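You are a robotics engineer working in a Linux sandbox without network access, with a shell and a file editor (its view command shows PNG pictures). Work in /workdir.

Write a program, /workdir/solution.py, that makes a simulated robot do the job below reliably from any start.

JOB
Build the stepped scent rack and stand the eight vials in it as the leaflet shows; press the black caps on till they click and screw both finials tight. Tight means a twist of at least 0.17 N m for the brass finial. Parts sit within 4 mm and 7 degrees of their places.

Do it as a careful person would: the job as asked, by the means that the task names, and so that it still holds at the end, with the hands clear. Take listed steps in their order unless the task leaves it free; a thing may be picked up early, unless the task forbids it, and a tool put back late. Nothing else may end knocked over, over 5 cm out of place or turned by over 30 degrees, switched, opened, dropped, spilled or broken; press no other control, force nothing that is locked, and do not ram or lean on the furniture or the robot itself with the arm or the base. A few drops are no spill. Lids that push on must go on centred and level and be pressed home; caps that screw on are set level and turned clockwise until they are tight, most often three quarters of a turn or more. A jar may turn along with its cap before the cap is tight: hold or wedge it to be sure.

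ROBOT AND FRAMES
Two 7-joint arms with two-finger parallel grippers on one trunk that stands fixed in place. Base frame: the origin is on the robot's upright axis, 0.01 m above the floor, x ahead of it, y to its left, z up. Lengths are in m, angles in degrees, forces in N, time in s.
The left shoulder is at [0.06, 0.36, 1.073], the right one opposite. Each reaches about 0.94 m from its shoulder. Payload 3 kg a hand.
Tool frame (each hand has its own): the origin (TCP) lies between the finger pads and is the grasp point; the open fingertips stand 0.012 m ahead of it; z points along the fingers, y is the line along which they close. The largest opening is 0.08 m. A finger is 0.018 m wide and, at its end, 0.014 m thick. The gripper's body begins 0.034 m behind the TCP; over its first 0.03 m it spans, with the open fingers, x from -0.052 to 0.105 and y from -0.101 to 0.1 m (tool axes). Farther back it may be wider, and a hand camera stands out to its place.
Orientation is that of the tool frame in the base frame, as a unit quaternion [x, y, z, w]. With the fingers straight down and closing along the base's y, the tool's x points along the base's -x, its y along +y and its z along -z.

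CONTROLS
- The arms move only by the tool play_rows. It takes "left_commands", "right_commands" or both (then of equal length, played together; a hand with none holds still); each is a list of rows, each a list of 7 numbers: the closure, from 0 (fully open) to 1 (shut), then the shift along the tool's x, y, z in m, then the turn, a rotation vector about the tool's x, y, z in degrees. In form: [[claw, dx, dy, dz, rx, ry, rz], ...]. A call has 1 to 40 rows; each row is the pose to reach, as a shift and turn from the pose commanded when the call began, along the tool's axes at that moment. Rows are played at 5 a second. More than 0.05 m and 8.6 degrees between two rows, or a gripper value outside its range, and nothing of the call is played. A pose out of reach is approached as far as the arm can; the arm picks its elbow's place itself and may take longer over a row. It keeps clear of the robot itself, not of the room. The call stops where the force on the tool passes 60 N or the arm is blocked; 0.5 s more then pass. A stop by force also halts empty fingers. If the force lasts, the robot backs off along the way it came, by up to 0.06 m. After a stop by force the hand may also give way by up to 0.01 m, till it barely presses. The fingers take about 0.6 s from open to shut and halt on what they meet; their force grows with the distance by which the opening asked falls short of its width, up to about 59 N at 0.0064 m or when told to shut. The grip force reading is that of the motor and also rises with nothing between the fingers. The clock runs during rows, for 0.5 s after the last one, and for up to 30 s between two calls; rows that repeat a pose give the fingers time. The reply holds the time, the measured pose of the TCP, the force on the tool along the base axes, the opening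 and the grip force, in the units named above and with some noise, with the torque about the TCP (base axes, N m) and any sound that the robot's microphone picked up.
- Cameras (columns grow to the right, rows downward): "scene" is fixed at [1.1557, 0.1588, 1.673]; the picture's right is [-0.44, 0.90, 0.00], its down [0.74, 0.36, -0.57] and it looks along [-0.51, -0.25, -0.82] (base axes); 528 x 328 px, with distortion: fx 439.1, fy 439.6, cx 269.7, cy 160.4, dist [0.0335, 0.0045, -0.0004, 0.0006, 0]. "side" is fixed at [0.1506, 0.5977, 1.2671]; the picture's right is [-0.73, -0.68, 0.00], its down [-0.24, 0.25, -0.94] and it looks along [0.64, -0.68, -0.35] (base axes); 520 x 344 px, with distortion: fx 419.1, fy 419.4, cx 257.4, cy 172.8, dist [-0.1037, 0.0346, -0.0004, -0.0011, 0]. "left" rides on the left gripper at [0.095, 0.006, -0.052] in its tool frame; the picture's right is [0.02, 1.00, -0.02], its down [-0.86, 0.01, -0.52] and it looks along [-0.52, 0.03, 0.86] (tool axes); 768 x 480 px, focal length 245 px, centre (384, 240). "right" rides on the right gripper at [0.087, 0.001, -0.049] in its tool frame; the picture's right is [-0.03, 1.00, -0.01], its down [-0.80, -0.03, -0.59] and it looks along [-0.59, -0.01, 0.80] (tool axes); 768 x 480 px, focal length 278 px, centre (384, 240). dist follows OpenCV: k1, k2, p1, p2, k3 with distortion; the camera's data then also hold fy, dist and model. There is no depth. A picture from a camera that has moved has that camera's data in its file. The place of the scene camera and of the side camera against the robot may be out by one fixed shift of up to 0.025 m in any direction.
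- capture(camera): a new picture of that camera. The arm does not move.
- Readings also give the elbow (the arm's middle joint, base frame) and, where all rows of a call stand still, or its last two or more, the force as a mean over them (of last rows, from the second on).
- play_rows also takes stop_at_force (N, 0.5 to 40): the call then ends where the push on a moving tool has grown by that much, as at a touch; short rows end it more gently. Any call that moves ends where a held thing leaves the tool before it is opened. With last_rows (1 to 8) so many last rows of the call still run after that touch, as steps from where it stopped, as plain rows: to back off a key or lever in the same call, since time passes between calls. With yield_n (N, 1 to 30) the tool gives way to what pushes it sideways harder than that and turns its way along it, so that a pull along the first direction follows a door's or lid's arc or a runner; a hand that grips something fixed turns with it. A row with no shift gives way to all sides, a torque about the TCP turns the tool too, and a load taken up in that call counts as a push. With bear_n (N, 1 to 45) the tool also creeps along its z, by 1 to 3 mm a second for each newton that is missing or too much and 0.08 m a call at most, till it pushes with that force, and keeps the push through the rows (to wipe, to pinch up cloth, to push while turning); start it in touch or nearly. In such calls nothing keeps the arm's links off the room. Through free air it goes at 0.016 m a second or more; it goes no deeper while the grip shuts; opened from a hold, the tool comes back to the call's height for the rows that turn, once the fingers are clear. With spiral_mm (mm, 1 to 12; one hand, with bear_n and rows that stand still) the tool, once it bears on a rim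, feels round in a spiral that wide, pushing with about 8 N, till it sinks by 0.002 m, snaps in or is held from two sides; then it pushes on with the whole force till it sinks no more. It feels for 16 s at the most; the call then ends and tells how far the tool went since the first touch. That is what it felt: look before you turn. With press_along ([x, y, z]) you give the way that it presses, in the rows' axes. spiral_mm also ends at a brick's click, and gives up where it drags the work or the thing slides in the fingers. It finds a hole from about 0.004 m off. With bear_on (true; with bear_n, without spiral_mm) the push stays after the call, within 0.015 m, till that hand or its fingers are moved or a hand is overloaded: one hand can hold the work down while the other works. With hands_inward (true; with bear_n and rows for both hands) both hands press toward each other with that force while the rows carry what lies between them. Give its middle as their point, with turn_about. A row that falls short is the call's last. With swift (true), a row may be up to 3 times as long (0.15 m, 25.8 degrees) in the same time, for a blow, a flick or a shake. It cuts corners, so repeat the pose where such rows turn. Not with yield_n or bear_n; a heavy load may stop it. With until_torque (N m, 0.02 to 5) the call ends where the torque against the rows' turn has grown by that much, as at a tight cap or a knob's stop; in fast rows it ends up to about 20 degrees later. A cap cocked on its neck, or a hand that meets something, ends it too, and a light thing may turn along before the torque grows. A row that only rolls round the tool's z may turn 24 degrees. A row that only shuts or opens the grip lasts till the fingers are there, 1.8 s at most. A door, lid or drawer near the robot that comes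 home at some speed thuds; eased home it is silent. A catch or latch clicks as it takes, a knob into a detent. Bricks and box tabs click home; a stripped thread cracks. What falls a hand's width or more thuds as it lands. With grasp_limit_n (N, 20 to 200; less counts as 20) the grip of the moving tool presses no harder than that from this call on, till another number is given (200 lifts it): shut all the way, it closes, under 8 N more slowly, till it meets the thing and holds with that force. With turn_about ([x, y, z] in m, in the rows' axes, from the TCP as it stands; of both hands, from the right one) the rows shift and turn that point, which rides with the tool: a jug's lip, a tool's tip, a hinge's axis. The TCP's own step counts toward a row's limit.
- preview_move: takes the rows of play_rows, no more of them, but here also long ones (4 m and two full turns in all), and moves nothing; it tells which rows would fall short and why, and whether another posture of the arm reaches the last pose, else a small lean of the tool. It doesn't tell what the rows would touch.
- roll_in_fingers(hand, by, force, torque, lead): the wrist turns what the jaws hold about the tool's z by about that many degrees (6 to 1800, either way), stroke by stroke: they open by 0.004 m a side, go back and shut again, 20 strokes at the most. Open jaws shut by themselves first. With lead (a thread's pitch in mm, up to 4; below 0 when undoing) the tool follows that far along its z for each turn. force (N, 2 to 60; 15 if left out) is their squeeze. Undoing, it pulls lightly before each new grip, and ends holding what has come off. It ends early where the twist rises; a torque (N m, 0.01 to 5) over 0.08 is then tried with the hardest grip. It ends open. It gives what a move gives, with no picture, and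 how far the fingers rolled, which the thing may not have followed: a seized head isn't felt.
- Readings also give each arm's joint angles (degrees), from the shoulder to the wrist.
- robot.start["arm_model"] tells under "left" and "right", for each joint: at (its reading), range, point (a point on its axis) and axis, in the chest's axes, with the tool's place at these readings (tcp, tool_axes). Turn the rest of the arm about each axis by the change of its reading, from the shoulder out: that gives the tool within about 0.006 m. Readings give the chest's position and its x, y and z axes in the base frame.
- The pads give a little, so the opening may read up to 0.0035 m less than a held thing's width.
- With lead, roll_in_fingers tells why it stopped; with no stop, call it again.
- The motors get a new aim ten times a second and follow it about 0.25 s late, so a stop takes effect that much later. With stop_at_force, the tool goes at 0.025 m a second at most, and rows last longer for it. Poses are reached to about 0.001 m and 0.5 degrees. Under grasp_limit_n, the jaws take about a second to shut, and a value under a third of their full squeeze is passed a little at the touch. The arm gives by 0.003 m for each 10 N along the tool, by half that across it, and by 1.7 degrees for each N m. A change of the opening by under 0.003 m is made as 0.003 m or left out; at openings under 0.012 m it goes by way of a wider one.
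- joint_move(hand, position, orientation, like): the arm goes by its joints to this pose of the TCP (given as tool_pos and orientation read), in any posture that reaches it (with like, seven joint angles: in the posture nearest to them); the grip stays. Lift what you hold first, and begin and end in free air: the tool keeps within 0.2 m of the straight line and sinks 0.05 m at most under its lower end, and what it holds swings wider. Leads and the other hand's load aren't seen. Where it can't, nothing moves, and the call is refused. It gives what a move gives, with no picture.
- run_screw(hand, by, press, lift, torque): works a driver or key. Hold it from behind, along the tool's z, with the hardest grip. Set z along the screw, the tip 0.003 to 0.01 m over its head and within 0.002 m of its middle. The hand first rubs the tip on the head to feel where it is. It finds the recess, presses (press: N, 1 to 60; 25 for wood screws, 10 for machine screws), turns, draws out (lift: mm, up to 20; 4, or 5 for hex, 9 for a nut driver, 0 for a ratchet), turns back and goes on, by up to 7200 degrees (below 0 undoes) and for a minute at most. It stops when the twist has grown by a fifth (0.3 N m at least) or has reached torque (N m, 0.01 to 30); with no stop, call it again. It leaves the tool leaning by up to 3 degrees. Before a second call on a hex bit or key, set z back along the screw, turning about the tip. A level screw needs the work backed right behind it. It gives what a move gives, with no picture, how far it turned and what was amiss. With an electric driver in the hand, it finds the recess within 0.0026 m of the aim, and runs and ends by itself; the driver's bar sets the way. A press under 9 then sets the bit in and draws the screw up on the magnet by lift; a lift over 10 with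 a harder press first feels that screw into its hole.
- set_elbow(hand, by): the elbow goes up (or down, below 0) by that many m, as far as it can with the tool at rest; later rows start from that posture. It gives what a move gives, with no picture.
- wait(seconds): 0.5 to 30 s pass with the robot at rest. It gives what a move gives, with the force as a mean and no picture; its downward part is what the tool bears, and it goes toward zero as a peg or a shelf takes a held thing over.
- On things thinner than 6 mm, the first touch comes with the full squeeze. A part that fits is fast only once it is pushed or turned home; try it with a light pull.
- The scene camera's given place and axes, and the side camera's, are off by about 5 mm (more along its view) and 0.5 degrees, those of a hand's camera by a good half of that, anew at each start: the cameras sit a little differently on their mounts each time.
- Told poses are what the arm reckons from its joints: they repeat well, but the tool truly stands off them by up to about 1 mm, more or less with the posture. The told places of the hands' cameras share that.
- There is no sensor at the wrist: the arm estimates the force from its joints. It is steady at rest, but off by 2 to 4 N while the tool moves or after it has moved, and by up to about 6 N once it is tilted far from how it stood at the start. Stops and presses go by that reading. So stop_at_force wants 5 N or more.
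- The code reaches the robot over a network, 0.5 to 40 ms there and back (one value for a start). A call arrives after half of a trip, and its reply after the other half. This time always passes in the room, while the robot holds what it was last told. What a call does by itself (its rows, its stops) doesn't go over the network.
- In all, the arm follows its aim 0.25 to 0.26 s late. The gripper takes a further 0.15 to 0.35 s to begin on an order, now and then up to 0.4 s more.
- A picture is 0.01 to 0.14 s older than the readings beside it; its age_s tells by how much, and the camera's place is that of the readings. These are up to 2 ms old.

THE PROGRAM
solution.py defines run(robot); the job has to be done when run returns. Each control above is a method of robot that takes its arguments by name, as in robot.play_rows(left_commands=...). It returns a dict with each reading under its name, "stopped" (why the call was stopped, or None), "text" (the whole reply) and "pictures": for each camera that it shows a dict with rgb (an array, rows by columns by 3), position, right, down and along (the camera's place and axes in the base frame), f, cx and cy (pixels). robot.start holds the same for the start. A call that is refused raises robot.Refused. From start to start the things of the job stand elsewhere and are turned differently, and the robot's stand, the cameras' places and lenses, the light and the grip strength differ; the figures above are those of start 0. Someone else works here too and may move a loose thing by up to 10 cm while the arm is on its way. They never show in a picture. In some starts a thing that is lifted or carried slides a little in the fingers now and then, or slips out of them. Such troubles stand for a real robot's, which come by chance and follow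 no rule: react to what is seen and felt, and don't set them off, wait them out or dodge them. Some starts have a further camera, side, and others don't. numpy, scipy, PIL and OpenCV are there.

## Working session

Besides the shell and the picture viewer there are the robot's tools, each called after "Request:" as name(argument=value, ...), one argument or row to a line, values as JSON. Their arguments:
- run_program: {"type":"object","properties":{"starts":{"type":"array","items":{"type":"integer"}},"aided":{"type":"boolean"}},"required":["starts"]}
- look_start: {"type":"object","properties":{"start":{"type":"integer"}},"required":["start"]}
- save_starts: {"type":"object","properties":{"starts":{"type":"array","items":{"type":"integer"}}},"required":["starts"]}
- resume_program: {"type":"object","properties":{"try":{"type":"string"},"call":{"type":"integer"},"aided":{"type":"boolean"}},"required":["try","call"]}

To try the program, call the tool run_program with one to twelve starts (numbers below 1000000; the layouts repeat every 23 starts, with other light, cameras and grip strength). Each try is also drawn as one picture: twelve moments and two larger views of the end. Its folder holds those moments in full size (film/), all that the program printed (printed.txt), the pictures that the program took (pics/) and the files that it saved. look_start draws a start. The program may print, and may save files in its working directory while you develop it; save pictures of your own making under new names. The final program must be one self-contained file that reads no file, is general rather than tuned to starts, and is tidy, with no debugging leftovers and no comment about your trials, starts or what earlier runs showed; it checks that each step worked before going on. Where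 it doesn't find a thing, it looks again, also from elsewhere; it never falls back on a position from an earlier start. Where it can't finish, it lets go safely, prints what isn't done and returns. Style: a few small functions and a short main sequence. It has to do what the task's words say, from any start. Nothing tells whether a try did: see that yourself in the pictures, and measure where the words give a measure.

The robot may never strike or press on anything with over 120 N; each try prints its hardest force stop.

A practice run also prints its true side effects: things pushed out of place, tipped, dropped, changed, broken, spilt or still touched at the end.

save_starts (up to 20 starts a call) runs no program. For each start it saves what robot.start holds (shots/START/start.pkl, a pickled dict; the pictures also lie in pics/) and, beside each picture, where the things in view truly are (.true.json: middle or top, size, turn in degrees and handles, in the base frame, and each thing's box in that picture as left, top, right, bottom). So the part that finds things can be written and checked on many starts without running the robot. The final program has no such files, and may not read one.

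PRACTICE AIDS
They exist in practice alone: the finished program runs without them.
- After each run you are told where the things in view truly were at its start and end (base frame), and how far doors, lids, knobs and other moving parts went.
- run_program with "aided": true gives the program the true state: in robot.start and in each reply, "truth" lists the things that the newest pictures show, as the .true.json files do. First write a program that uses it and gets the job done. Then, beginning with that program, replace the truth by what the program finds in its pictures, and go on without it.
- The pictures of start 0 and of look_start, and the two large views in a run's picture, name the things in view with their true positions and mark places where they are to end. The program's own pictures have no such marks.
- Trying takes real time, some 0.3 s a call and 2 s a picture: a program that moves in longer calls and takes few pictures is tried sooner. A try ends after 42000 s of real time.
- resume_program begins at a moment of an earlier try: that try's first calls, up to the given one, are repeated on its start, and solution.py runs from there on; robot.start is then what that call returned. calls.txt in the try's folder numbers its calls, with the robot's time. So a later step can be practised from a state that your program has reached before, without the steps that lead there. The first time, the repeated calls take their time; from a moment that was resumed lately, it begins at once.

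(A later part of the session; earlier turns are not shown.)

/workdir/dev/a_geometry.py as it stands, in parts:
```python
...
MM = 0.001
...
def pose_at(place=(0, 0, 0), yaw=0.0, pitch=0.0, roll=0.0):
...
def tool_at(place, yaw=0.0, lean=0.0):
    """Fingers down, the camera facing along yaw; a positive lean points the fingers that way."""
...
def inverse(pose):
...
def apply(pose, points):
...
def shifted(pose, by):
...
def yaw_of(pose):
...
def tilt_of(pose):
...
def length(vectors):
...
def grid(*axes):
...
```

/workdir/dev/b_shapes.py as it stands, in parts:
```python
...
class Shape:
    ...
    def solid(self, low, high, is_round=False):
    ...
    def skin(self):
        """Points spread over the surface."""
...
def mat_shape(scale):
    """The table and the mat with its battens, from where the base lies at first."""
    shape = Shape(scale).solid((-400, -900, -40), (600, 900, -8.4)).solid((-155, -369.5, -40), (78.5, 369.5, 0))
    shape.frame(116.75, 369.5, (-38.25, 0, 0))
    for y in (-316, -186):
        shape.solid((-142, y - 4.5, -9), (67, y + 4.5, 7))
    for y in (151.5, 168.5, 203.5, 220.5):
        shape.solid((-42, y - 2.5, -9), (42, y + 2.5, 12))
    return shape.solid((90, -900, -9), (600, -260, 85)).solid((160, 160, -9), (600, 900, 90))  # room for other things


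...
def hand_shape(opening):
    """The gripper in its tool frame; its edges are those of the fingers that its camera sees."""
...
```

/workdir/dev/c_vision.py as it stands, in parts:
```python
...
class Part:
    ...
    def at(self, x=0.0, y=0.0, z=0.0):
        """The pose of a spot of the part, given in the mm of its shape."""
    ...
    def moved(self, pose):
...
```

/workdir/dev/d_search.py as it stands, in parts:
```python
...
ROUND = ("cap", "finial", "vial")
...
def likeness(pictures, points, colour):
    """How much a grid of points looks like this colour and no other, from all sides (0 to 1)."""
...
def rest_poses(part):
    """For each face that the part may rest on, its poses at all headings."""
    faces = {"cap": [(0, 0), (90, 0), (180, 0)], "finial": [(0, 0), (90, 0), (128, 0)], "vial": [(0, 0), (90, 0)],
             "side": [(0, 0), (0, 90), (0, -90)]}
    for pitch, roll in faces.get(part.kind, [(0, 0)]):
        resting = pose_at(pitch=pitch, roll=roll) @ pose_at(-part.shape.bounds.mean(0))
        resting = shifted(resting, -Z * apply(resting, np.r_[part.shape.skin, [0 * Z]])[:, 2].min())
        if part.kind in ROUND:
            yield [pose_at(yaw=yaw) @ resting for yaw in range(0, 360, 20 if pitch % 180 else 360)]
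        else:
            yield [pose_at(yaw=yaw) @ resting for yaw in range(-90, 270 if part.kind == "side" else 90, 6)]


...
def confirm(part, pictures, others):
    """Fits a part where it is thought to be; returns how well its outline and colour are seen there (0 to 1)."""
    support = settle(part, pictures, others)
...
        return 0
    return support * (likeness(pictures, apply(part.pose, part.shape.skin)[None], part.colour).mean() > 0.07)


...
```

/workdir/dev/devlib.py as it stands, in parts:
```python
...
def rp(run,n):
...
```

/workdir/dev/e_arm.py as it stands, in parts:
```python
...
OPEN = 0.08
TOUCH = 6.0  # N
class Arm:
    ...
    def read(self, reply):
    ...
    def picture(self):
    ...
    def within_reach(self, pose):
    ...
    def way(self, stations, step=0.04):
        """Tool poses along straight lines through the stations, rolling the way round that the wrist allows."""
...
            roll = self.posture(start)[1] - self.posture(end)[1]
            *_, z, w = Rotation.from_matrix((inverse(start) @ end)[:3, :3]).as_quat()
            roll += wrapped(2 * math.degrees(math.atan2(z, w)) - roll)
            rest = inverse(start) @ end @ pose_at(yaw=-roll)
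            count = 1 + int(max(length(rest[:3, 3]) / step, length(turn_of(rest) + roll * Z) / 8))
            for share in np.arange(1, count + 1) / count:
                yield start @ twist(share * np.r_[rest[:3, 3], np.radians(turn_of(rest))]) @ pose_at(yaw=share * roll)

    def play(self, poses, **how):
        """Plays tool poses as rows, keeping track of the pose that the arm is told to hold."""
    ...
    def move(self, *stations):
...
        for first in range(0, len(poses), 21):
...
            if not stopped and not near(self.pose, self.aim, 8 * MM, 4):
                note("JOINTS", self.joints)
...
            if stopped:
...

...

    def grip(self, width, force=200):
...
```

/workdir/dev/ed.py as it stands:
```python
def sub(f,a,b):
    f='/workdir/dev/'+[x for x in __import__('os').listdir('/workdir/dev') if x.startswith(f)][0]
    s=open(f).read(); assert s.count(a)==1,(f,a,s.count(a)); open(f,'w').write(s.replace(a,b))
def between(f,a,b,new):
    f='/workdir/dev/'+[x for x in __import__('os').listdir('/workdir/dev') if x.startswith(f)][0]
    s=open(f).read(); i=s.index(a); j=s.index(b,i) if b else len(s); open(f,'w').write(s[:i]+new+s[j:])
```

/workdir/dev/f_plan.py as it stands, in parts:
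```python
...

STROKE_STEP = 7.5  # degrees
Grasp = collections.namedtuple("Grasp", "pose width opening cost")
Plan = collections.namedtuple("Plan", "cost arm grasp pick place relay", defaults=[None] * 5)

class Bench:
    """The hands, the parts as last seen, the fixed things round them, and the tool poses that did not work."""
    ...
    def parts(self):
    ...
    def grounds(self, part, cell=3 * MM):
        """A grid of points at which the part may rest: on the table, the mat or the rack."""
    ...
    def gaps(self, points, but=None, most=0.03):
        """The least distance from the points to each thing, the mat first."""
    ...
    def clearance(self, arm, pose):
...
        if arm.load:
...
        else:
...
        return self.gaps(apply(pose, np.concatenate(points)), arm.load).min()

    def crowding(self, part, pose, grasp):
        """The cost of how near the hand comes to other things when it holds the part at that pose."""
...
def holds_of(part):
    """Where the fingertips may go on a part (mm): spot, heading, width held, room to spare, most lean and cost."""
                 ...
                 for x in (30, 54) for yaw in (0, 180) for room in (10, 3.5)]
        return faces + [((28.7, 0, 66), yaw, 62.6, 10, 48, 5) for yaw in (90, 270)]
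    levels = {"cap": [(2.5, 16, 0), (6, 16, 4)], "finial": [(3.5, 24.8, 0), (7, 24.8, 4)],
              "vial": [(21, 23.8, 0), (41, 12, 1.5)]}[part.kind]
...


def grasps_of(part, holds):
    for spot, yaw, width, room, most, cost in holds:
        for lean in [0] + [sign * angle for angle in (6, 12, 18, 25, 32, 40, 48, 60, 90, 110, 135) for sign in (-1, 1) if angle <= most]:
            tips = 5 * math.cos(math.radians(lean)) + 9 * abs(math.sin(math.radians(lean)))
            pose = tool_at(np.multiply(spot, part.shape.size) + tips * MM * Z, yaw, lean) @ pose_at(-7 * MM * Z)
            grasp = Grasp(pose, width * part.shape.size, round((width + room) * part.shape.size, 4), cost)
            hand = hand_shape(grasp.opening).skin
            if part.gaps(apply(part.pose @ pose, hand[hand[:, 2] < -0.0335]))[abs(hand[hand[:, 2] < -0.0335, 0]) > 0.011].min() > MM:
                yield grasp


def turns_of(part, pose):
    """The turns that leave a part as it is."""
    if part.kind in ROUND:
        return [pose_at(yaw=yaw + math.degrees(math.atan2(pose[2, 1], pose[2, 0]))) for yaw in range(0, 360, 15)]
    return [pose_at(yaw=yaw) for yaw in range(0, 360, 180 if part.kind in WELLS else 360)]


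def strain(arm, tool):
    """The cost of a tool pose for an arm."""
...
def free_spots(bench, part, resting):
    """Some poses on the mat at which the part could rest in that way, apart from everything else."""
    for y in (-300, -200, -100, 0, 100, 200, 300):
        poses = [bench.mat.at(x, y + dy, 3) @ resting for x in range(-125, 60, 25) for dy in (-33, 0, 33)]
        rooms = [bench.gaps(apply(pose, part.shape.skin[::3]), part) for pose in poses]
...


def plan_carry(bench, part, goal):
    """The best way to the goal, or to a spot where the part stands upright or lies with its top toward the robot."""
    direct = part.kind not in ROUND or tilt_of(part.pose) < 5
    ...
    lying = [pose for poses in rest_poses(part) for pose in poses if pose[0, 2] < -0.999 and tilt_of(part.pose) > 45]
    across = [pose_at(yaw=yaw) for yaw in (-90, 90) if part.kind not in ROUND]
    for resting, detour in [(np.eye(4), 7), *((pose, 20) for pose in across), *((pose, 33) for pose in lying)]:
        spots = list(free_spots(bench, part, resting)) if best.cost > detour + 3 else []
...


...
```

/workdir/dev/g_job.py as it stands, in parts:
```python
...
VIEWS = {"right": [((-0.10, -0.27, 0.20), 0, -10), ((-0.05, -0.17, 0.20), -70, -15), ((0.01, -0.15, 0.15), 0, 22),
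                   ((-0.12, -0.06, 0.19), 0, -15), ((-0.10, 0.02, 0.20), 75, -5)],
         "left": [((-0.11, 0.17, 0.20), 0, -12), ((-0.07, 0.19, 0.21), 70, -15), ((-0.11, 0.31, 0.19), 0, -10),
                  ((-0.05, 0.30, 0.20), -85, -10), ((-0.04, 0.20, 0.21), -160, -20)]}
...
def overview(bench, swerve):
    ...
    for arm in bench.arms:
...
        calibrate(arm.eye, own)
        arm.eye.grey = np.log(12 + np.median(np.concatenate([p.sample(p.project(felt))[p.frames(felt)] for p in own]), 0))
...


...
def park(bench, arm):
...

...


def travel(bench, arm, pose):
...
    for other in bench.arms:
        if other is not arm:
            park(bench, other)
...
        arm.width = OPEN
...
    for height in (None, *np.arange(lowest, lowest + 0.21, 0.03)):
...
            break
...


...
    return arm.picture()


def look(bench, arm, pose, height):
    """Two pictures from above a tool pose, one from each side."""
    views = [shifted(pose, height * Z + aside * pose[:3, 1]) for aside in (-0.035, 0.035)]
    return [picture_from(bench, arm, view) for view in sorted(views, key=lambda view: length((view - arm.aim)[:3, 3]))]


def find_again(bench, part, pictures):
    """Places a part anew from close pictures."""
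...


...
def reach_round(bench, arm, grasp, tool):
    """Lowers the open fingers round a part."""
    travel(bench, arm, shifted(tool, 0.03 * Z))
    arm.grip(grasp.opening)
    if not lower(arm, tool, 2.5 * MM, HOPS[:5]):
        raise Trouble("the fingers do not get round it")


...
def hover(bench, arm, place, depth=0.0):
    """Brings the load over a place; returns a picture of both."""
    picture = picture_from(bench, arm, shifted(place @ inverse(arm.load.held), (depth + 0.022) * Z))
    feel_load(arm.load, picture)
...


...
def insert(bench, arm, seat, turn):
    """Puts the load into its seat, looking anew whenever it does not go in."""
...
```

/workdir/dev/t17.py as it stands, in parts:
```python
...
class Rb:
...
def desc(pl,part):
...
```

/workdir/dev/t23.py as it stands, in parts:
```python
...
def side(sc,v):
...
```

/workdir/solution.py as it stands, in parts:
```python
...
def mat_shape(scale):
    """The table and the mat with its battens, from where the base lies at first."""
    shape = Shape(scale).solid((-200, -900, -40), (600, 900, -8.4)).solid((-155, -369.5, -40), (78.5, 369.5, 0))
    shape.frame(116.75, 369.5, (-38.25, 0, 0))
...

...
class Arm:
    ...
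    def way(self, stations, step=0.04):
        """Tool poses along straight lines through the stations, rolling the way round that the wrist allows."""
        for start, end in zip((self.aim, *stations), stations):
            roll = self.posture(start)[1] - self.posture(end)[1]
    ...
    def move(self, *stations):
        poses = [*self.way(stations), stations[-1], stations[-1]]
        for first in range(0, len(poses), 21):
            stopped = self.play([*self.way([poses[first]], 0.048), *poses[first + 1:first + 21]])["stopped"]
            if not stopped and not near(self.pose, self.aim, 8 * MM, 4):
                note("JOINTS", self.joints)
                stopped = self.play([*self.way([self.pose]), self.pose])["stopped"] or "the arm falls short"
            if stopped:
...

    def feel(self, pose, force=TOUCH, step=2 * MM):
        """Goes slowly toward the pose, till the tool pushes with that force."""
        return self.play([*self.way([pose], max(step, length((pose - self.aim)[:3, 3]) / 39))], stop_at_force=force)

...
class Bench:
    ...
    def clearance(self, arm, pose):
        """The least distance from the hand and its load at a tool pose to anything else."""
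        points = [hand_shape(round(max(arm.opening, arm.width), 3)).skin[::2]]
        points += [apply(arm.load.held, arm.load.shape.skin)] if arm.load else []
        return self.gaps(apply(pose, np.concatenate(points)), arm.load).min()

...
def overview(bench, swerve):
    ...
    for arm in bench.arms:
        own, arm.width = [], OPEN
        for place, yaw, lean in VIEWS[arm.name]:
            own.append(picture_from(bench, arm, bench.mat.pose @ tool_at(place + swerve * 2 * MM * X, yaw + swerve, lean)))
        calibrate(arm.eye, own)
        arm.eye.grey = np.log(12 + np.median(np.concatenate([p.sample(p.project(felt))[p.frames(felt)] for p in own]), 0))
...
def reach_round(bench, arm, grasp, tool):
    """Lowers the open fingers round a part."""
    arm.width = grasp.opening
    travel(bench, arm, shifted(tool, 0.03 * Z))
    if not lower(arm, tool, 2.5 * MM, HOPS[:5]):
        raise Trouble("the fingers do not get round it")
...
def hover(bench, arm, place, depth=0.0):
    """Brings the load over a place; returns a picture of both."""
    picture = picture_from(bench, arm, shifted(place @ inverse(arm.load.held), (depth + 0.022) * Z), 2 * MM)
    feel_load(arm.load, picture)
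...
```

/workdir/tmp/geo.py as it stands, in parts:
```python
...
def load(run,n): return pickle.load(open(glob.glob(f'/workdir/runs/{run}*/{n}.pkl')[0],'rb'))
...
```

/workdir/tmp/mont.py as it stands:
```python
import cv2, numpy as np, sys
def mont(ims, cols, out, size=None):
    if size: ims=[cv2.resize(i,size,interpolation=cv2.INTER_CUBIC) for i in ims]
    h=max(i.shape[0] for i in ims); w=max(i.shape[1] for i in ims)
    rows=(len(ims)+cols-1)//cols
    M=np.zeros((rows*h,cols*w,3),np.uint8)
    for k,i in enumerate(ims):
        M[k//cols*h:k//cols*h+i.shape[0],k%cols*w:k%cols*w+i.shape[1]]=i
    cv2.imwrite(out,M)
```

View /workdir/tmp/v1.png

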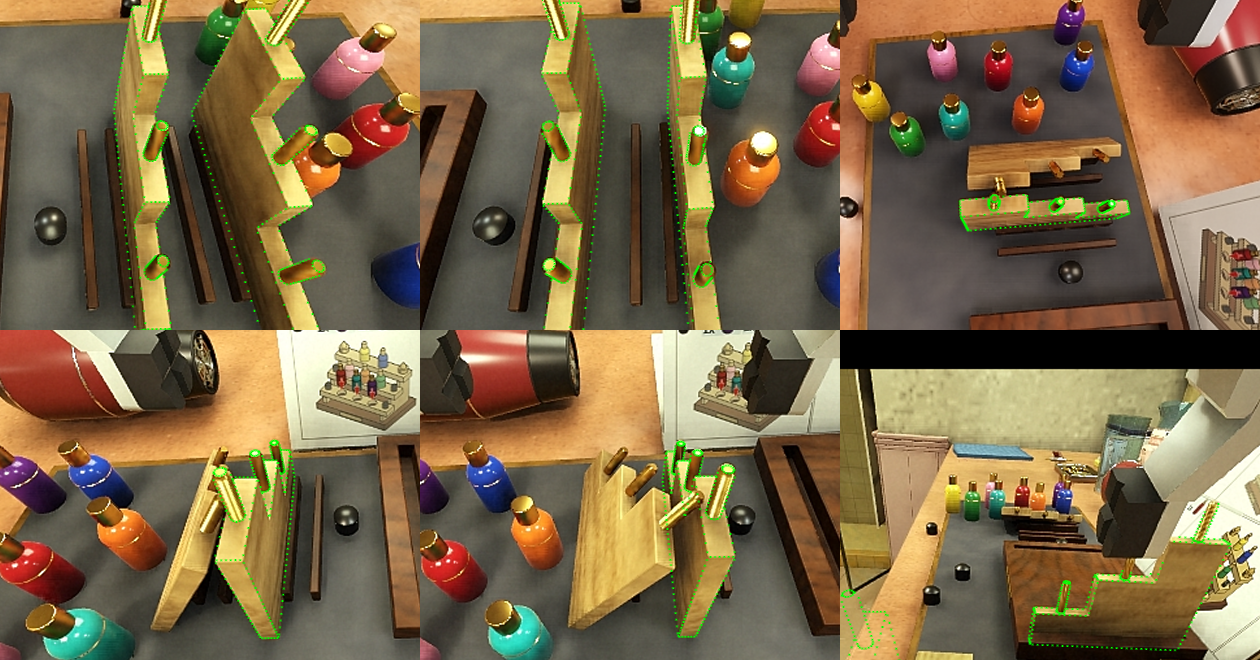

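```bash
cd /workdir
python - <<'E'
import sys; sys.path.insert(0,'dev')
from ed import *
# swept fingers
sub('f_','''        """The least distance from the hand and its load at a tool pose to anything else."""
        points = [hand_shape(round(max(arm.opening, arm.width), 3)).skin[::2]]
        points += [apply(arm.load.held, arm.load.shape.skin)] if arm.load else []
''','''        """The least distance to anything else from the hand with its load, or from the empty hand at any opening."""
        if arm.load:
            points = [hand_shape(round(arm.opening, 3)).skin[::2], apply(arm.load.held, arm.load.shape.skin)]
        else:
            points = [hand_shape(OPEN * third / 3).skin[third::4] for third in range(4)]
''')
between('g_','def travel(','def find_again','''def clear_above(bench, arm, pose, room):
    while bench.clearance(arm, arm.within_reach(pose)) < room:
        pose = shifted(pose, 5 * MM * Z)
    return arm.within_reach(pose)


def travel(bench, arm, pose):
    """Parks the other hand and takes this one by the lowest clear way to a pose, or as near above it as is clear."""
    for other in bench.arms:
        if other is not arm:
            park(bench, other)
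    start, goal = (clear_above(bench, arm, end, 3 * MM if arm.load else 0.01) for end in (arm.aim, pose))
    if not arm.load and arm.width < OPEN:
        arm.move(start)
        arm.width = OPEN
    room = min(0.02, *(bench.clearance(arm, end) - 2 * MM for end in (start, goal)))
    lowest = max(start[2, 3], goal[2, 3])
    for height in (None, *np.arange(lowest, lowest + 0.21, 0.03)):
        tops = [arm.within_reach(shifted(end, Z * (height - end[2, 3]))) for end in (start, goal) if height]
        if all(bench.clearance(arm, each) > room for each in arm.way([start, *tops, goal], 0.02)):
            break
    arm.move(start, *tops, goal)


def picture_from(bench, arm, view):
    travel(bench, arm, view)
    return arm.picture()


def look(bench, arm, pose, height):
    """Two pictures from above a tool pose, one from each side."""
    views = [shifted(pose, height * Z + aside * pose[:3, 1]) for aside in (-0.035, 0.035)]
    return [picture_from(bench, arm, view) for view in sorted(views, key=lambda view: length((view - arm.aim)[:3, 3]))]


''')
sub('g_','''        own, arm.width = [], OPEN
        for place, yaw, lean in VIEWS[arm.name]:
            own.append(picture_from(bench, arm, bench.mat.pose @ tool_at(place + swerve * 2 * MM * X, yaw + swerve, lean)))
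''','''        own = [picture_from(bench, arm, bench.mat.pose @ tool_at(place + swerve * 2 * MM * X, yaw + swerve, lean))
               for place, yaw, lean in VIEWS[arm.name]]
''')
sub('g_','''    arm.width = grasp.opening
    travel(bench, arm, shifted(tool, 0.03 * Z))
''','''    travel(bench, arm, shifted(tool, 0.03 * Z))
    arm.grip(grasp.opening)
''')
sub('g_','''(depth + 0.022) * Z), 2 * MM)''','''(depth + 0.022) * Z))''')
sub('e_','''        for start, end in zip((self.aim, *stations), stations):''','''        for start, end in zip(stations, stations[1:]):''')
sub('e_','''poses = [*self.way(stations), ''','''poses = [*self.way([self.aim, *stations]), ''')
sub('e_','''self.way([poses[first]], 0.048)''','''self.way([self.aim, poses[first]], 0.048)''')
sub('e_','''self.way([self.pose])''','''self.way([self.aim, self.pose])''')
sub('e_','''        return self.play([*self.way([pose], max(step, length((pose - self.aim)[:3, 3]) / 39))], stop_at_force=force)''','''        step = max(step, length((pose - self.aim)[:3, 3]) / 39)
        return self.play([*self.way([self.aim, pose], step)], stop_at_force=TOUCH)''')
sub('e_','''    def feel(self, pose, force=TOUCH, step=2 * MM):
        """Goes slowly toward the pose, till the tool pushes with that force."""''','''    def feel(self, pose, step=2 * MM):
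        """Goes slowly toward the pose, till the tool touches something."""''')
# table edge
sub('b_','solid((-200, -900, -40), (600, 900, -8.4))','solid((-400, -900, -40), (600, 900, -8.4))')
# overlap
sub('d_','''    return support * (likeness(''','''    if any(other is not part and length(other.middle - part.middle) < 8 * MM for other in others):
        return 0
    return support * (likeness(''')
E
grep -n "way(" dev/[a-z]_*.py; cat dev/t17.py; sed -n 1,148p dev/b_shapes.py
```

```text
dev/e_arm.py:47:    def way(self, stations, step=0.04):
dev/e_arm.py:83:        poses = [*self.way([self.aim, *stations]), stations[-1], stations[-1]]
dev/e_arm.py:85:            stopped = self.play([*self.way([self.aim, poses[first]], 0.048), *poses[first + 1:first + 21]])["stopped"]
dev/e_arm.py:88:                stopped = self.play([*self.way([self.aim, self.pose]), self.pose])["stopped"] or "the arm falls short"
dev/e_arm.py:95:        return self.play([*self.way([self.aim, pose], step)], stop_at_force=TOUCH)
dev/g_job.py:99:        if all(bench.clearance(arm, each) > room for each in arm.way([start, *tops, goal], 0.02)):
exec(open('/workdir/dev/devlib.py').read())
class Rb:
    def __init__(s,k): s.start=pickle.load(open(f'/workdir/shots/{k}/start.pkl','rb'))
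    def capture(s,camera): return s.start
def desc(pl,part):
    a=part.pose@pl.pick@pl.grasp.pose; b=pl.place@pl.grasp.pose
    return '%s%s %.0f[w%.0f %.0f/%.0f>%.0f/%.0f]'%(pl.arm.name[0].upper(),'*' if pl.relay else '',pl.cost,pl.grasp.opening*1000,yaw_of(a),180-tilt_of(a),yaw_of(b),180-tilt_of(b))
for s in map(int,sys.argv[1:]):
    P=load_parts(s)[:-1]; rb=Rb(s); B=Bench([Arm(rb,'right'),Arm(rb,'left')],P[0],P[1:]); b=B.base
    for p in B.loose:
        if tilt_of(p.pose)<6: p.pose=pose_at(p.pose[:3,3],yaw_of(p.pose))
    goals=[('side',b.at(0,y,6)) for y in (-90,90)]+[(RAILS[i],b.at(STEPS[i][0],0,6+STEPS[i][1])) for i in (0,1)]+[('cap',b.at(STEPS[i][0],y,20+STEPS[i][1])) for i in (0,1) for y in (-90,90)]+[(RAILS[2],b.at(40,0,89.8))]+[('finial',b.at(40,y,103.8)) for y in (-90,90)]+[('vial',b.at(STEPS[i][0],y,10+STEPS[i][1])) for i in (2,1,0) for y in WELLS[RAILS[i]]]
    out=''; t=time.time(); last=None
    for kind,G in goals:
        part=min([p for p in B.loose if p.kind==kind][:1 if kind=='vial' else 9],key=lambda p:carries(B,p,p.pose,[G],2)[0].cost)
        for bu in []:
            try: pl=plan_carry(B,bu,None); out+=' BURDEN '+bu.name+desc(pl,bu); bu.pose=pl.place
            except Trouble: out+=' BURDENFAIL '+bu.name
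        if kind!=last: out+=' '+kind[:3]+':'; last=kind
        for k in range(4):
            try: pl=plan_carry(B,part,G)
            except Trouble: out+=' FAIL'; break
            if pl.cost>5: out+=' '+desc(pl,part)
            else: out+=' '+pl.arm.name[0]
            part.pose=pl.place
            if not pl.relay: break
        part.pose=G
        if kind=='finial':
            t0=time.time(); a,g,st=plan_stroke(B,part); out+=' S(%s %d %.0f/%.0f %.0fs)'%(a.name[0],len(st),yaw_of(st[0]),180-tilt_of(st[0]),time.time()-t0)
        B.loose.remove(part); B.rack.append(part)
    print(s,out,'%.0fs'%(time.time()-t),flush=True)
# ---------------------------------------------------------------- shapes (given in mm)

class Shape:
    """A solid of blocks and turned pieces, with the edges that a camera sees of it."""

    def __init__(self, scale=1.0, spacing=4.0):
        self.scale, self.size, self.spacing = scale, scale * MM, spacing
        self.boxes, self.round = np.zeros((0, 2, 3)), np.zeros(0, bool)
        self.creases = np.zeros((0, 4, 3))  # point, tangent and the normals of both faces
        self.flanks = np.zeros((0, 6))  # point on the axis, radius and the profile's slope

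    def solid(self, low, high, is_round=False):
        self.boxes = np.concatenate([self.boxes, np.sort([[low, high]], 1) * self.size])
        self.round = np.append(self.round, is_round)
        return self

    def crease(self, points, tangent, first, second):
        rows = np.stack(np.broadcast_arrays(points * self.size, tangent, first, second), 1)
        self.creases = np.concatenate([self.creases, rows])
        return self

    def line(self, start, end, first=Z, second=Z):
        along = np.subtract(end, start)
        count = max(6, round(length(along) / self.spacing))
        return self.crease(start + np.outer((np.arange(count) + 0.5) / count, along), unit(along), first, second)

    def frame(self, x, y, centre):
        corners = np.array([(-x, -y, 0), (x, -y, 0), (x, y, 0), (-x, y, 0)]) + centre
        for start, end in zip(corners, np.roll(corners, 1, 0)):
            self.line(start, end)
        return self

    def ring(self, centre, radius, first=(0, 1), second=(0, 1)):
        angles = np.linspace(0, 2 * np.pi, int(10 + 2 * radius), endpoint=False)
        out = np.outer(np.cos(angles), X) + np.outer(np.sin(angles), Y)
        return self.crease(centre + radius * out, np.cross(Z, out), *(r * out + z * Z for r, z in (first, second)))

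    def block(self, low, high):
        ends, axes = np.array([low, high], float), np.eye(3)
        for along, i, j in itertools.product(range(3), (0, 1), (0, 1)):
            a, b = (along + 1) % 3, (along + 2) % 3
            corner = ends[i, a] * axes[a] + ends[j, b] * axes[b]
            self.line(*(corner + np.outer(ends[:, along], axes[along])), (2 * i - 1) * axes[a], (2 * j - 1) * axes[b])
        self.solid(low, high)
        seams = (self.distances(self.creases[:, 0]) < 1e-5).sum(1) > 1
        self.creases = self.creases[~seams]
        return self

    def turned(self, profile, rims=(), x=0.0):
        """A piece turned about z from (radius, height) corners; rims names the sharp ones."""
        profile = np.array(profile, float)
        slopes = unit(np.diff(profile, axis=0))
        for start, end, slope in zip(profile, profile[1:], slopes):
            count = max(1, round(length(end - start) / 2))
            for radius, z in start + np.outer((np.arange(count) + 0.5) / count, end - start):
                self.flanks = np.vstack([self.flanks, [*np.array([x, 0, z, radius]) * self.size, *slope]])
            radius = (start[0] + end[0]) / 2
            if end[1] > start[1]:
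                self.solid((x - radius, -radius, start[1]), (x + radius, radius, end[1]), True)
        normals = [(0, -1), *((dz, -dr) for dr, dz in slopes), (0, 1)]
        for i in rims:
            self.ring((x, 0, profile[i, 1]), profile[i, 0], normals[i], normals[i + 1])
        return self

    def bounds(self):
        return np.array([self.boxes[:, 0].min(0), self.boxes[:, 1].max(0)])

    def distances(self, points):
        """Signed distance from each point to each solid."""
        half = (self.boxes[:, 1] - self.boxes[:, 0]) / 2
        offset = abs(points[:, None] - self.boxes.mean(1))
        offset[:, self.round, 0] = length(offset[:, self.round, :2])
        offset[:, self.round, 1] = 0
        return length(np.maximum(offset - half, 0)) + np.minimum((offset - half).max(2), 0)

    def skin(self):
        """Points spread over the surface."""
        points = []
        for (low, high), is_round in zip(self.boxes, self.round):
            step = 3 * MM + min(high - low) / 10
            cube = grid(*(np.linspace(-1, 1, 2 + int(span / step)) for span in high - low)).reshape(-1, 3)
            cube = cube[abs(cube).max(1) == 1]
            if is_round:
                cube[:, :2] = unit(cube[:, :2]) * abs(cube[:, :2]).max(1, keepdims=True)
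            points.append((low + high + cube * (high - low)) / 2)
        return np.concatenate(points)

    def hides(self, points, eye, margin):
        """Which points have a solid, grown by the margin, between them and the eye."""
        half = np.maximum((self.boxes[:, 1] - self.boxes[:, 0]) / 2 + margin, 0)
        ray, offset = (eye - points + 1e-12)[:, None], self.boxes.mean(1) - points[:, None]
        middle, spread, flat = offset / ray, half / abs(ray), length(ray[..., :2])
        closest = (offset * ray)[..., :2].sum(2) / flat ** 2
        chord = np.sqrt(np.maximum(half[:, 0] ** 2 - length(offset[..., :2]) ** 2 + (closest * flat) ** 2, 0)) / flat
        middle[:, self.round, :2], spread[:, self.round, :2] = closest[:, self.round, None], chord[:, self.round, None]
        return (np.maximum((middle - spread).max(2), 0) < np.minimum((middle + spread).min(2), 0.7)).any(1)

    def outline(self, eye):
        """Points and tangents of the edges seen from the eye."""
        facing = np.einsum("nkj,nj->nk", self.creases[:, 2:], eye - self.creases[:, 0]).max(1) > 0
        points, tangents = [self.creases[facing, 0]], [self.creases[facing, 1]]
        view, (radius, dr, dz) = eye - self.flanks[:, :3], self.flanks[:, 3:].T
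        cosine = (radius * dz + view[:, 2] * dr) / (length(view[:, :2]) * dz + 1e-12)
        seen = abs(cosine) < 0.9
        for sign in (-1, 1):
            angle = np.arctan2(view[:, 1], view[:, 0]) + sign * np.arccos(np.clip(cosine, -1, 1))
            out = np.outer(np.cos(angle), X) + np.outer(np.sin(angle), Y)
            points.append((self.flanks[:, :3] + radius[:, None] * out)[seen])
            tangents.append((dr[:, None] * out + np.outer(dz, Z))[seen])
        points, tangents = np.concatenate(points), np.concatenate(tangents)
        clear = ~self.hides(points, eye, -0.3 * MM)
        return points[clear], tangents[clear]


SPAN = 90.0  # from the middle of the rack to a side
BASE_TOP, SLOT_FLOOR = 18.0, 6.0
STEPS = ((-40.0, 27.5), (0.0, 55.7), (40.0, 84.0))  # place of the pin and height of the step, front to back
PIN = 23.3
RAIL_TOP, WELL_FLOOR = 14.0, 4.0
WELLS = {"three well rail": (-48.0, 0.0, 48.0), "two well rail": (-28.0, 28.0)}
RAILS = ("three well rail", "three well rail", "two well rail")


def base_shape(scale):
    shape = Shape(scale).block((-71.7, -109.8, 1.4), (71.7, 109.8, BASE_TOP))
    shape.creases = shape.creases[shape.creases[:, 0, 0] < 71 * shape.size]  # the back edge merges with the leaflet's
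    for y in (-SPAN, SPAN):
        shape.frame(61, 5.9, (0, y, BASE_TOP))
    return shape


def side_shape(scale):
    shape = Shape(scale)
    for x, top in STEPS:
        shape.block((max(x - 20, -59.7), -4.9, 0), (min(x + 20, 59.7), 4.9, top))
    for x, top in STEPS:
        shape.turned([(2.9, top), (2.9, top + PIN - 1.6), (1.9, top + PIN)], (0, 2), x)
    return shape


def rail_shape(scale, wells):
    shape = Shape(scale).block((-18.5, -105, 0), (18.5, 105, RAIL_TOP))
    for y, radius in [(-SPAN, 3.5), (SPAN, 3.5), *((y, 12.6) for y in wells)]:
        shape.ring((0, y, RAIL_TOP), radius)
    return shape
```

```bash
cd /workdir && python - <<'E'
import sys; sys.path.insert(0,'dev')
from ed import *
sub('g_','''    arm.grip(grasp.opening)
    if not lower''','''    arm.grip(grasp.opening)
    arm.move(shifted(tool, 0.03 * Z))
    if not lower''')
sub('f_','''"cap": [(2.5, 16, 0), (6, 16, 4)], "finial": [(3.5, 24.8, 0), (7, 24.8, 4)],''','''"cap": [(2.5, 15.8, 0), (6, 15.8, 4)], "finial": [(3.5, 25, 0), (7, 25, 4)],''')
sub('f_','''[((28.7, 0, 66), yaw, 62.6, 10, 48, 5) for yaw in (90, 270)]''','''[((28.4, y, 66 - abs(y)), yaw, 62.6, 10, 50, 5 + abs(y)) for y in (0, -5, 5) for yaw in (90, 270)]''')
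E
cat > tmp/v2.py <<'E'
exec(open('/workdir/dev/devlib.py').read())
for kind in ('finial','cap','vial','side'):
    part=Part(kind,'black',np.eye(4),.95)
    for spot,yaw,width,room,most,cost in holds_of(part):
        if room==5 or spot[0]<0 or (kind=='side' and (width<20 or yaw>100 or spot[1]<0)): continue
        out=[]
        for lean in (-135,-110,-90,-65,-48,-40,-25,-12,0,12,25,40,48,65,90,110,135):
            tips = 5 * math.cos(math.radians(lean)) + 9 * abs(math.sin(math.radians(lean)))
            pose = tool_at(np.multiply(spot, part.shape.size) + tips * MM * Z, yaw, lean) @ pose_at(-7 * MM * Z)
            b=[(part.gaps(apply(pose,grid(np.arange(-8,9),[s*width*.95/2],np.arange(-6,11)).reshape(-1,3)*MM))<.35*MM).sum() for s in (-1,1)]
            out.append(int(min(b)))
        print(kind,spot,out)
E
python tmp/v2.py; sed -n 1,97p dev/a_geometry.py | grep -A8 -E "def (tool_at|pose_at|near|tilt_of|yaw_of)"
```

```text
finial (0, 0, 3.5) [51, 57, 45, 36, 29, 25, 29, 37, 40, 37, 29, 25, 29, 36, 45, 57, 51]
finial (4, 0, 3.5) [24, 37, 27, 8, 6, 8, 19, 33, 48, 42, 39, 38, 38, 39, 54, 59, 55]
finial (0, 0, 7) [62, 50, 30, 17, 9, 8, 11, 17, 25, 17, 11, 8, 9, 17, 30, 50, 62]
finial (4, 0, 7) [43, 30, 18, 1, 0, 0, 2, 14, 30, 22, 21, 18, 18, 21, 36, 56, 56]
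cap (0, 0, 2.5) [51, 55, 45, 30, 22, 20, 24, 28, 40, 28, 24, 20, 22, 30, 45, 55, 51]
cap (4, 0, 2.5) [27, 32, 18, 3, 4, 6, 14, 25, 40, 32, 31, 33, 31, 32, 45, 56, 51]
cap (0, 0, 6) [59, 38, 28, 14, 6, 5, 6, 13, 23, 13, 6, 5, 6, 14, 28, 38, 59]
cap (4, 0, 6) [38, 26, 11, 0, 0, 0, 0, 9, 23, 17, 15, 15, 16, 16, 28, 45, 51]
vial (0, 0, 21) [108, 79, 55, 48, 40, 39, 42, 49, 50, 49, 42, 39, 40, 48, 55, 79, 108]
vial (4, 0, 21) [52, 41, 33, 15, 15, 20, 30, 45, 60, 52, 50, 50, 50, 50, 66, 87, 120]
vial (0, 0, 41) [138, 67, 50, 30, 23, 22, 25, 30, 45, 30, 25, 22, 23, 30, 50, 67, 138]
vial (4, 0, 41) [103, 36, 20, 6, 6, 9, 18, 26, 36, 32, 31, 32, 35, 31, 40, 81, 160]
side (28.4, 0, 66) [68, 38, 33, 26, 19, 18, 20, 24, 30, 24, 20, 18, 19, 26, 33, 38, 68]
side (28.4, 5, 61) [33, 13, 0, 11, 18, 20, 26, 33, 42, 40, 39, 40, 37, 36, 45, 55, 97]
def pose_at(place=(0, 0, 0), yaw=0.0, pitch=0.0, roll=0.0):
    (a, b, c), (d, e, f) = (trig(np.radians([yaw, pitch, roll])) for trig in (np.cos, np.sin))
    return rigid([[a * b, a * e * f - d * c, a * e * c + d * f],
                  [d * b, d * e * f + a * c, d * e * c - a * f],
                  [-e, b * f, b * c]], place)


def tool_at(place, yaw=0.0, lean=0.0):
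    """Fingers down, the camera facing along yaw; a positive lean points the fingers that way."""
    return pose_at(place, yaw, 180 - lean)


def inverse(pose):
    return rigid(pose[:3, :3].T, -pose[:3, 3] @ pose[:3, :3])


--
def near(first, second, distance, angle):
    step = inverse(first) @ second
    return length(step[:3, 3]) < distance and length(turn_of(step)) < angle


def yaw_of(pose):
    return math.degrees(math.atan2(-pose[0, 1], pose[1, 1]))


def tilt_of(pose):
    return math.degrees(math.acos(np.clip(pose[2, 2], -1, 1)))


def wrapped(angle):
    return (angle + 180) % 360 - 180


def length(vectors):
```

```bash
cd /workdir && python - <<'E'
import sys; sys.path.insert(0,'dev')
from ed import *
between('f_','def grasps_of','def turns_of','''def grasps_of(part, holds):
    """The holds at every lean at which the pads cover enough of the part and the gripper's body stays off it."""
    part = part.moved(np.eye(4))
    for spot, yaw, width, room, most, cost in holds:
        width, opening = width * part.shape.size, round((width + room) * part.shape.size, 4)
        pad, hand = grid(np.arange(-8, 9) * MM, [width / 2], np.arange(-6, 11) * MM), hand_shape(opening).skin
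        body = hand[(hand[:, 2] < -0.0335) & (abs(hand[:, 0]) > 0.011)]
        for lean in [0] + [sign * angle for angle in LEANS for sign in (-1, 1) if angle <= most]:
            tips = 5 * math.cos(math.radians(lean)) + 9 * abs(math.sin(math.radians(lean)))
            pose = tool_at(np.multiply(spot, part.shape.size) + tips * MM * Z, yaw, lean) @ pose_at(-7 * MM * Z)
            if (part.gaps(apply(pose, pad)) < 0.35 * MM).sum() > 16 and part.gaps(apply(pose, body)).min() > MM:
                yield Grasp(pose, width, opening, cost)


''')
sub('f_','''STROKE_STEP = 7.5  # degrees
''','''STROKE_STEP = 7.5  # degrees
LEANS = (6, 12, 18, 25, 32, 40, 48, 65, 90, 110, 135)
''')
sub('f_','''    for y in (-300, -200, -100, 0, 100, 200, 300):
        poses = [bench.mat.at(x, y + dy, 3) @ resting for''','''    resting = shifted(resting, -Z * apply(resting, np.r_[part.shape.skin, [0 * Z]])[:, 2].min())
    for y in (-300, -200, -100, 0, 100, 200, 300):
        poses = [bench.mat.at(x, y + dy, 3) @ resting for''')
sub('f_','''    """The best way to the goal, or to a spot where the part stands upright or lies with its top toward the robot."""''','''    """The best way to the goal, or to a spot where the part stands, rocks upright or lies with its top toward the robot."""''')
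sub('f_','''    across = [pose_at(yaw=yaw) for yaw in (-90, 90) if part.kind not in ROUND]
    for resting, detour in [(np.eye(4), 7), *((pose, 20) for pose in across), *((pose, 33) for pose in lying)]:''','''    others = [(pose_at(pitch=-15), 14)] if part.kind in ROUND else [(pose_at(yaw=yaw), 20) for yaw in (-90, 90)]
    for resting, detour in [(np.eye(4), 7), *others, *((pose, 40) for pose in lying)]:''')
E
cat > dev/t30.py <<'E'
"planner on overturned parts: python dev/t30.py run pic kind n"
exec(open('/workdir/dev/t17.py').read().split('for s in map')[0])
run,n,kind,cnt=sys.argv[1],int(sys.argv[2]),sys.argv[3],int(sys.argv[4])
p=rp(run,n); rb=Rb(1); B=Bench([Arm(rb,'right'),Arm(rb,'left')],p.parts[0],p.parts[p.d['rack']:]); B.rack=p.rack; b=B.base
part=[q for q in B.loose if q.kind==kind][0]
G={'side':b.at(0,90,6),'cap':b.at(0,90,75.7),'finial':b.at(40,90,103.8),'vial':b.at(40,28,94)}[kind]
rng=np.random.default_rng(n); R=[q for f in rest_poses(part) for q in f if tilt_of(q)>5]
for k in range(cnt):
    while k:
        g=B.grounds(part)[0].reshape(-1,3); g=g[rng.integers(len(g))]; part.pose=shifted(R[rng.integers(len(R))],g)
        loc=apply(inverse(b.pose),g)/MM
        if loc[0]<70 and abs(loc[1])<330 and B.gaps(apply(part.pose,part.shape.skin)+3*MM*Z,part).min()>2*MM: break
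    out='%s t%.0f a%.0f:'%(np.round(apply(inverse(b.pose),part.middle)/MM).astype(int),tilt_of(part.pose),math.degrees(math.atan2(part.pose[1,2],part.pose[0,2]))); t=time.time()
    for j in range(4):
        try: pl=plan_carry(B,part,G)
        except Trouble: out+=' FAIL'; break
        out+=' '+desc(pl,part)+'t%.0f'%tilt_of(pl.place); part.pose=pl.place
        if 5<tilt_of(pl.place)<20: part.pose=pose_at(pl.place[:3,3]-2*MM*Z)
        if not pl.relay: break
    print(out,'%.0fs'%(time.time()-t),flush=True)
E
export OMP_NUM_THREADS=1; (python dev/t30.py 026_start59 60 finial 8 > tmp/o1; python dev/t30.py 026_start59 45 cap 8 >> tmp/o1) & (python dev/t30.py 025_start16 112 vial 8 > tmp/o2;  python dev/t30.py 026_start59 21 side 8 >> tmp/o2); wait; cat tmp/o1 tmp/o2
```

```text
[-188 -131    1] t130 a160: R* 43[w32 -20/20>-6/20]t90 R* 24[w32 -6/25>-6/50]t15 R 1[w32 -0/0>9/0]t0 6s
[-192   34    4] t90 a-80: R* 31[w32 -80/50>-171/26]t15 R 1[w32 -0/0>9/0]t0 6s
[ -51 -119   10] t128 a40: FAIL 3s
[ -42 -215   10] t128 a-160: R* 43[w32 20/18>-6/20]t90 R* 24[w32 -6/25>-6/50]t15 R 1[w32 -0/0>9/0]t0 5s
[-69 127  10] t128 a60: R* 56[w29 69/22>174/20]t90 R* 24[w32 -6/25>-6/50]t15 R 1[w32 -0/0>9/0]t0 6s
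[-174   64    2] t128 a40: R* 49[w32 40/18>174/20]t90 R* 24[w32 -6/25>-6/50]t15 R 1[w32 -0/0>9/0]t0 6s
[  69 -137   12] t90 a140: FAIL 3s
[-183  160    2] t128 a0: R* 48[w32 -180/18>-6/20]t90 R* 24[w32 -6/25>-6/50]t15 R 1[w32 -0/0>9/0]t0 9s
[-105  182    6] t0 a0: R 1[w24 60/0>9/0]t0 2s
[-9 40 77] t90 a-80: R* 43[w24 100/0>-6/0]t90 R* 41[w24 -6/0>-6/0]t90 R* 41[w24 -6/0>-6/0]t90 R* 41[w24 -6/0>-6/0]t90 16s
[ 57 154   7] t90 a-60: FAIL 2s
[  3 -44  77] t90 a180: R* 43[w24 -0/0>-6/0]t90 R* 41[w24 -6/0>-6/0]t90 R* 41[w24 -6/0>-6/0]t90 R* 41[w24 -6/0>-6/0]t90 14s
[-51 310   7] t90 a-80: R* 54[w20 100/0>-6/0]t90 R* 41[w24 -6/0>-6/0]t90 R* 41[w24 -6/0>-6/0]t90 R* 41[w24 -6/0>-6/0]t90 15s
[-105  250    7] t90 a140: FAIL 6s
[-165 -293    0] t90 a-100: R* 47[w20 80/15>-6/0]t90 R* 41[w24 -6/0>-6/0]t90 R* 41[w24 -6/0>-6/0]t90 R* 41[w24 -6/0>-6/0]t90 15s
[  6 175   7] t180 a0: FAIL 4s
[-132  280   24] t0 a0: R 13[w21 30/32>19/32]t0 15s
[-138  -71   11] t90 a40: R* 43[w33 40/0>-176/0]t90 R* 37[w21 -176/42>140/39]t15 R 11[w33 30/32>19/32]t0 27s
[ -12 -242   11] t90 a80: R* 45[w21 80/15>-176/0]t90 L* 35[w33 -176/42>-132/39]t15 L 11[w33 -15/32>-26/32]t0 28s
[-177  103    3] t90 a-80: R* 44[w21 100/15>4/0]t90 R* 37[w21 -176/42>140/39]t15 R 11[w33 30/32>19/32]t0 40s
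[-201 -110    3] t90 a80: R* 26[w33 80/50>140/31]t15 R 11[w33 30/32>19/32]t0 28s
[-12  16  84] t90 a0: R* 49[w33 180/20>4/20]t90 R* 37[w21 -176/42>140/39]t15 R 11[w33 30/32>19/32]t0 26s
[-180 -161    3] t90 a140: R* 27[w33 140/50>140/31]t15 R 11[w33 30/32>19/32]t0 24s
[-57 199  11] t90 a80: L* 52[w29 -100/0>4/0]t90 L* 43[w17 4/15>4/0]t90 L* 35[w33 -176/42>-132/39]t15 L 11[w33 -15/32>-26/32]t0 31s
[-13 178  50] t0 a-103: R 2[w19 172/0>-6/0]t0 0s
[-198  304   -3] t90 a-54: FAIL 2s
[-189  271   -3] t90 a-66: FAIL 2s
[-204   76   -3] t90 a-12: R* 65[w67 -12/42>-6/48]t0 R 1[w19 84/0>-6/0]t0 3s
[-210  142   -3] t90 a30: R* 63[w67 30/42>-6/48]t0 R 1[w19 84/0>-6/0]t0 2s
[-204  193   -3] t90 a66: FAIL 2s
[-210  256   -3] t90 a168: R* 55[w67 168/42>-6/48]t0 R 1[w19 84/0>-6/0]t0 4s
[-93 109   5] t90 a-72: FAIL 1s
```

```bash
cd /workdir && cat > tmp/v3.py <<'E'
import sys; sys.argv=['','026_start59',sys.argv[1],sys.argv[2],'0']
exec(open('/workdir/dev/t30.py').read())
if kind=='cap':
    part.pose=B.mat.at(-125,-233,0)@[pose for poses in rest_poses(part) for pose in poses if pose[0, 2] < -0.999][0]; goal=list(free_spots(B,part,pose_at(pitch=-15)))[1]
else:
    part.pose=B.mat.at(-190,76,-8.4)@list(rest_poses(part))[1][15]; goal=list(free_spots(B,part,np.eye(4)))[1]
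print(part.middle, B.mat.pose[2,3])
for g in grasps_of(part,holds_of(part)):
    for nm,ps in (('pick',part.pose),('place',goal)):
        o=sorted([(round(strain(B.arms[0],ps@t@g.pose)+B.crowding(part,ps@t,g),1),round(B.crowding(part,ps@t,g),1),round(yaw_of(ps@t@g.pose)),round(180-tilt_of(ps@t@g.pose))) for t in turns_of(part,ps) if strain(B.arms[0],ps@t@g.pose)<99])
        if round(180-tilt_of(g.pose))==(65 if kind=='cap' else 48): print(nm,round(g.cost,1),g.opening,(g.pose[:3,3]/MM).round(),np.array(o[:1]))
E
python tmp/v3.py 45 cap; python tmp/v3.py 21 side
```

```text
[ 0.6063 -0.5071  0.8292] 0.821843184723612
pick 0.5 0.024 [ 6.  0. 16.] [[ 5.7  3.8 -6.  25. ]]
place 0.5 0.024 [ 6.  0. 16.] [[87.9 80.2 -6.  50. ]]
pick 0.5 0.024 [-6.  0. 16.] [[ 13.3   3.8 174.   25. ]]
place 0.5 0.024 [-6.  0. 16.] [[3845.7 3825.5  174.    50. ]]
pick 1.0 0.0193 [ 6.  0. 16.] [[ 5.7  3.8 -6.  25. ]]
place 1.0 0.0193 [ 6.  0. 16.] [[87.9 80.2 -6.  50. ]]
pick 1.0 0.0193 [-6.  0. 16.] [[ 13.3   3.8 174.   25. ]]
place 1.0 0.0193 [-6.  0. 16.] [[3845.7 3825.5  174.    50. ]]
pick 4.8 0.0203 [ 3.  0. 16.] [[97.1 95.2 -6.  25. ]]
place 4.8 0.0203 [ 3.  0. 16.] [[66.2 58.5 -6.  50. ]]
pick 4.8 0.0203 [-3.  0. 16.] [[104.7  95.2 174.   25. ]]
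place 4.8 0.0203 [-3.  0. 16.] [[3769.3 3749.1  174.    50. ]]
[ 0.5747 -0.2164  0.8179] 0.8211815458182246
pick 5 0.0674 [26.  5. 76.] [[4940.  4934.3   84.    42. ]]
place 5 0.0674 [26.  5. 76.] []
pick 5 0.0674 [26. -5. 76.] []
place 5 0.0674 [26. -5. 76.] [[2061.9 2054.6   84.    48. ]]
pick 5 0.0674 [26. -5. 76.] []
place 5 0.0674 [26. -5. 76.] [[2058.5 2049.6  -96.    48. ]]
pick 5 0.0674 [26.  5. 76.] [[2560.1 2553.4  -96.    42. ]]
place 5 0.0674 [26.  5. 76.] []
pick 10 0.0674 [26.  1. 71.] [[9719.8 9714.1   84.    42. ]]
place 10 0.0674 [26.  1. 71.] []
pick 10 0.0674 [ 26. -10.  71.] []
place 10 0.0674 [ 26. -10.  71.] [[3002.9 2994.1  -96.    48. ]]
pick 10 0.0674 [26.  1. 71.] [[7343.8 7337.1  -96.    42. ]]
place 10 0.0674 [26.  1. 71.] []
pick 10 0.0674 [26. -1. 71.] []
place 10 0.0674 [26. -1. 71.] [[3015.4 3008.    84.    48. ]]
pick 10 0.0674 [26. -1. 71.] []
place 10 0.0674 [26. -1. 71.] [[3002.9 2994.1  -96.    48. ]]
pick 10 0.0674 [26. 10. 71.] [[576.5 569.8 -96.   42. ]]
place 10 0.0674 [26. 10. 71.] []
```

```bash
cd /workdir && cat > tmp/v4.py <<'E'
exec(open('/workdir/dev/devlib.py').read())
h=hand_shape(0.03).skin; b=h[h[:,2]<=-.03]
for lean in (-60,-52,-50,-48,-45,-42,-40,20,22,25,28,32,40,48):
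    p=apply(tool_at((0,0,0),0,lean)@pose_at(-7*MM*Z),b); i=p[:,2].argmin(); print(lean,round(p[i,2]/MM,1),(b[i]/MM).round())
E
python tmp/v4.py; grep -n -A22 "^class Part" dev/*.py | head -60
```

```text
-60 -15.4 [-53. -20. -54.]
-52 -4.2 [-53. -20. -54.]
-50 -1.4 [-53. -20. -54.]
-48 1.4 [-53. -20. -54.]
-45 5.7 [-53. -20. -54.]
-42 9.9 [-53. -20. -54.]
-40 12.7 [-53. -20. -54.]
20 10.1 [116. -22. -46.]
22 5.7 [116. -22. -46.]
25 -1.0 [116. -22. -46.]
28 -7.7 [116. -22. -46.]
32 -16.5 [116. -22. -46.]
40 -34.0 [116. -22. -46.]
48 -50.7 [116. -22. -46.]
dev/c_vision.py:171:class Part:
dev/c_vision.py-172-    def __init__(self, kind, colour, pose, scale):
dev/c_vision.py-173-        self.kind, self.colour, self.pose, self.shape = kind, colour, pose, shape_of(kind, scale)
dev/c_vision.py-174-
dev/c_vision.py-175-    @property
dev/c_vision.py-176-    def name(self):
dev/c_vision.py-177-        return f"{self.colour} {self.kind}"
dev/c_vision.py-178-
dev/c_vision.py-179-    @property
dev/c_vision.py-180-    def middle(self):
dev/c_vision.py-181-        return apply(self.pose, self.shape.bounds.mean(0))
dev/c_vision.py-182-
dev/c_vision.py-183-    def at(self, x=0.0, y=0.0, z=0.0):
dev/c_vision.py-184-        """The pose of a spot of the part, given in the mm of its shape."""
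dev/c_vision.py-185-        return self.pose @ pose_at(np.array([x, y, z]) * self.shape.size)
dev/c_vision.py-186-
dev/c_vision.py-187-    def moved(self, pose):
dev/c_vision.py-188-        other = copy.copy(self)
dev/c_vision.py-189-        other.pose = pose
dev/c_vision.py-190-        return other
dev/c_vision.py-191-
dev/c_vision.py-192-    def outline(self, picture, others):
dev/c_vision.py-193-        """Points and tangents of the edges that a picture shows of the part."""
```

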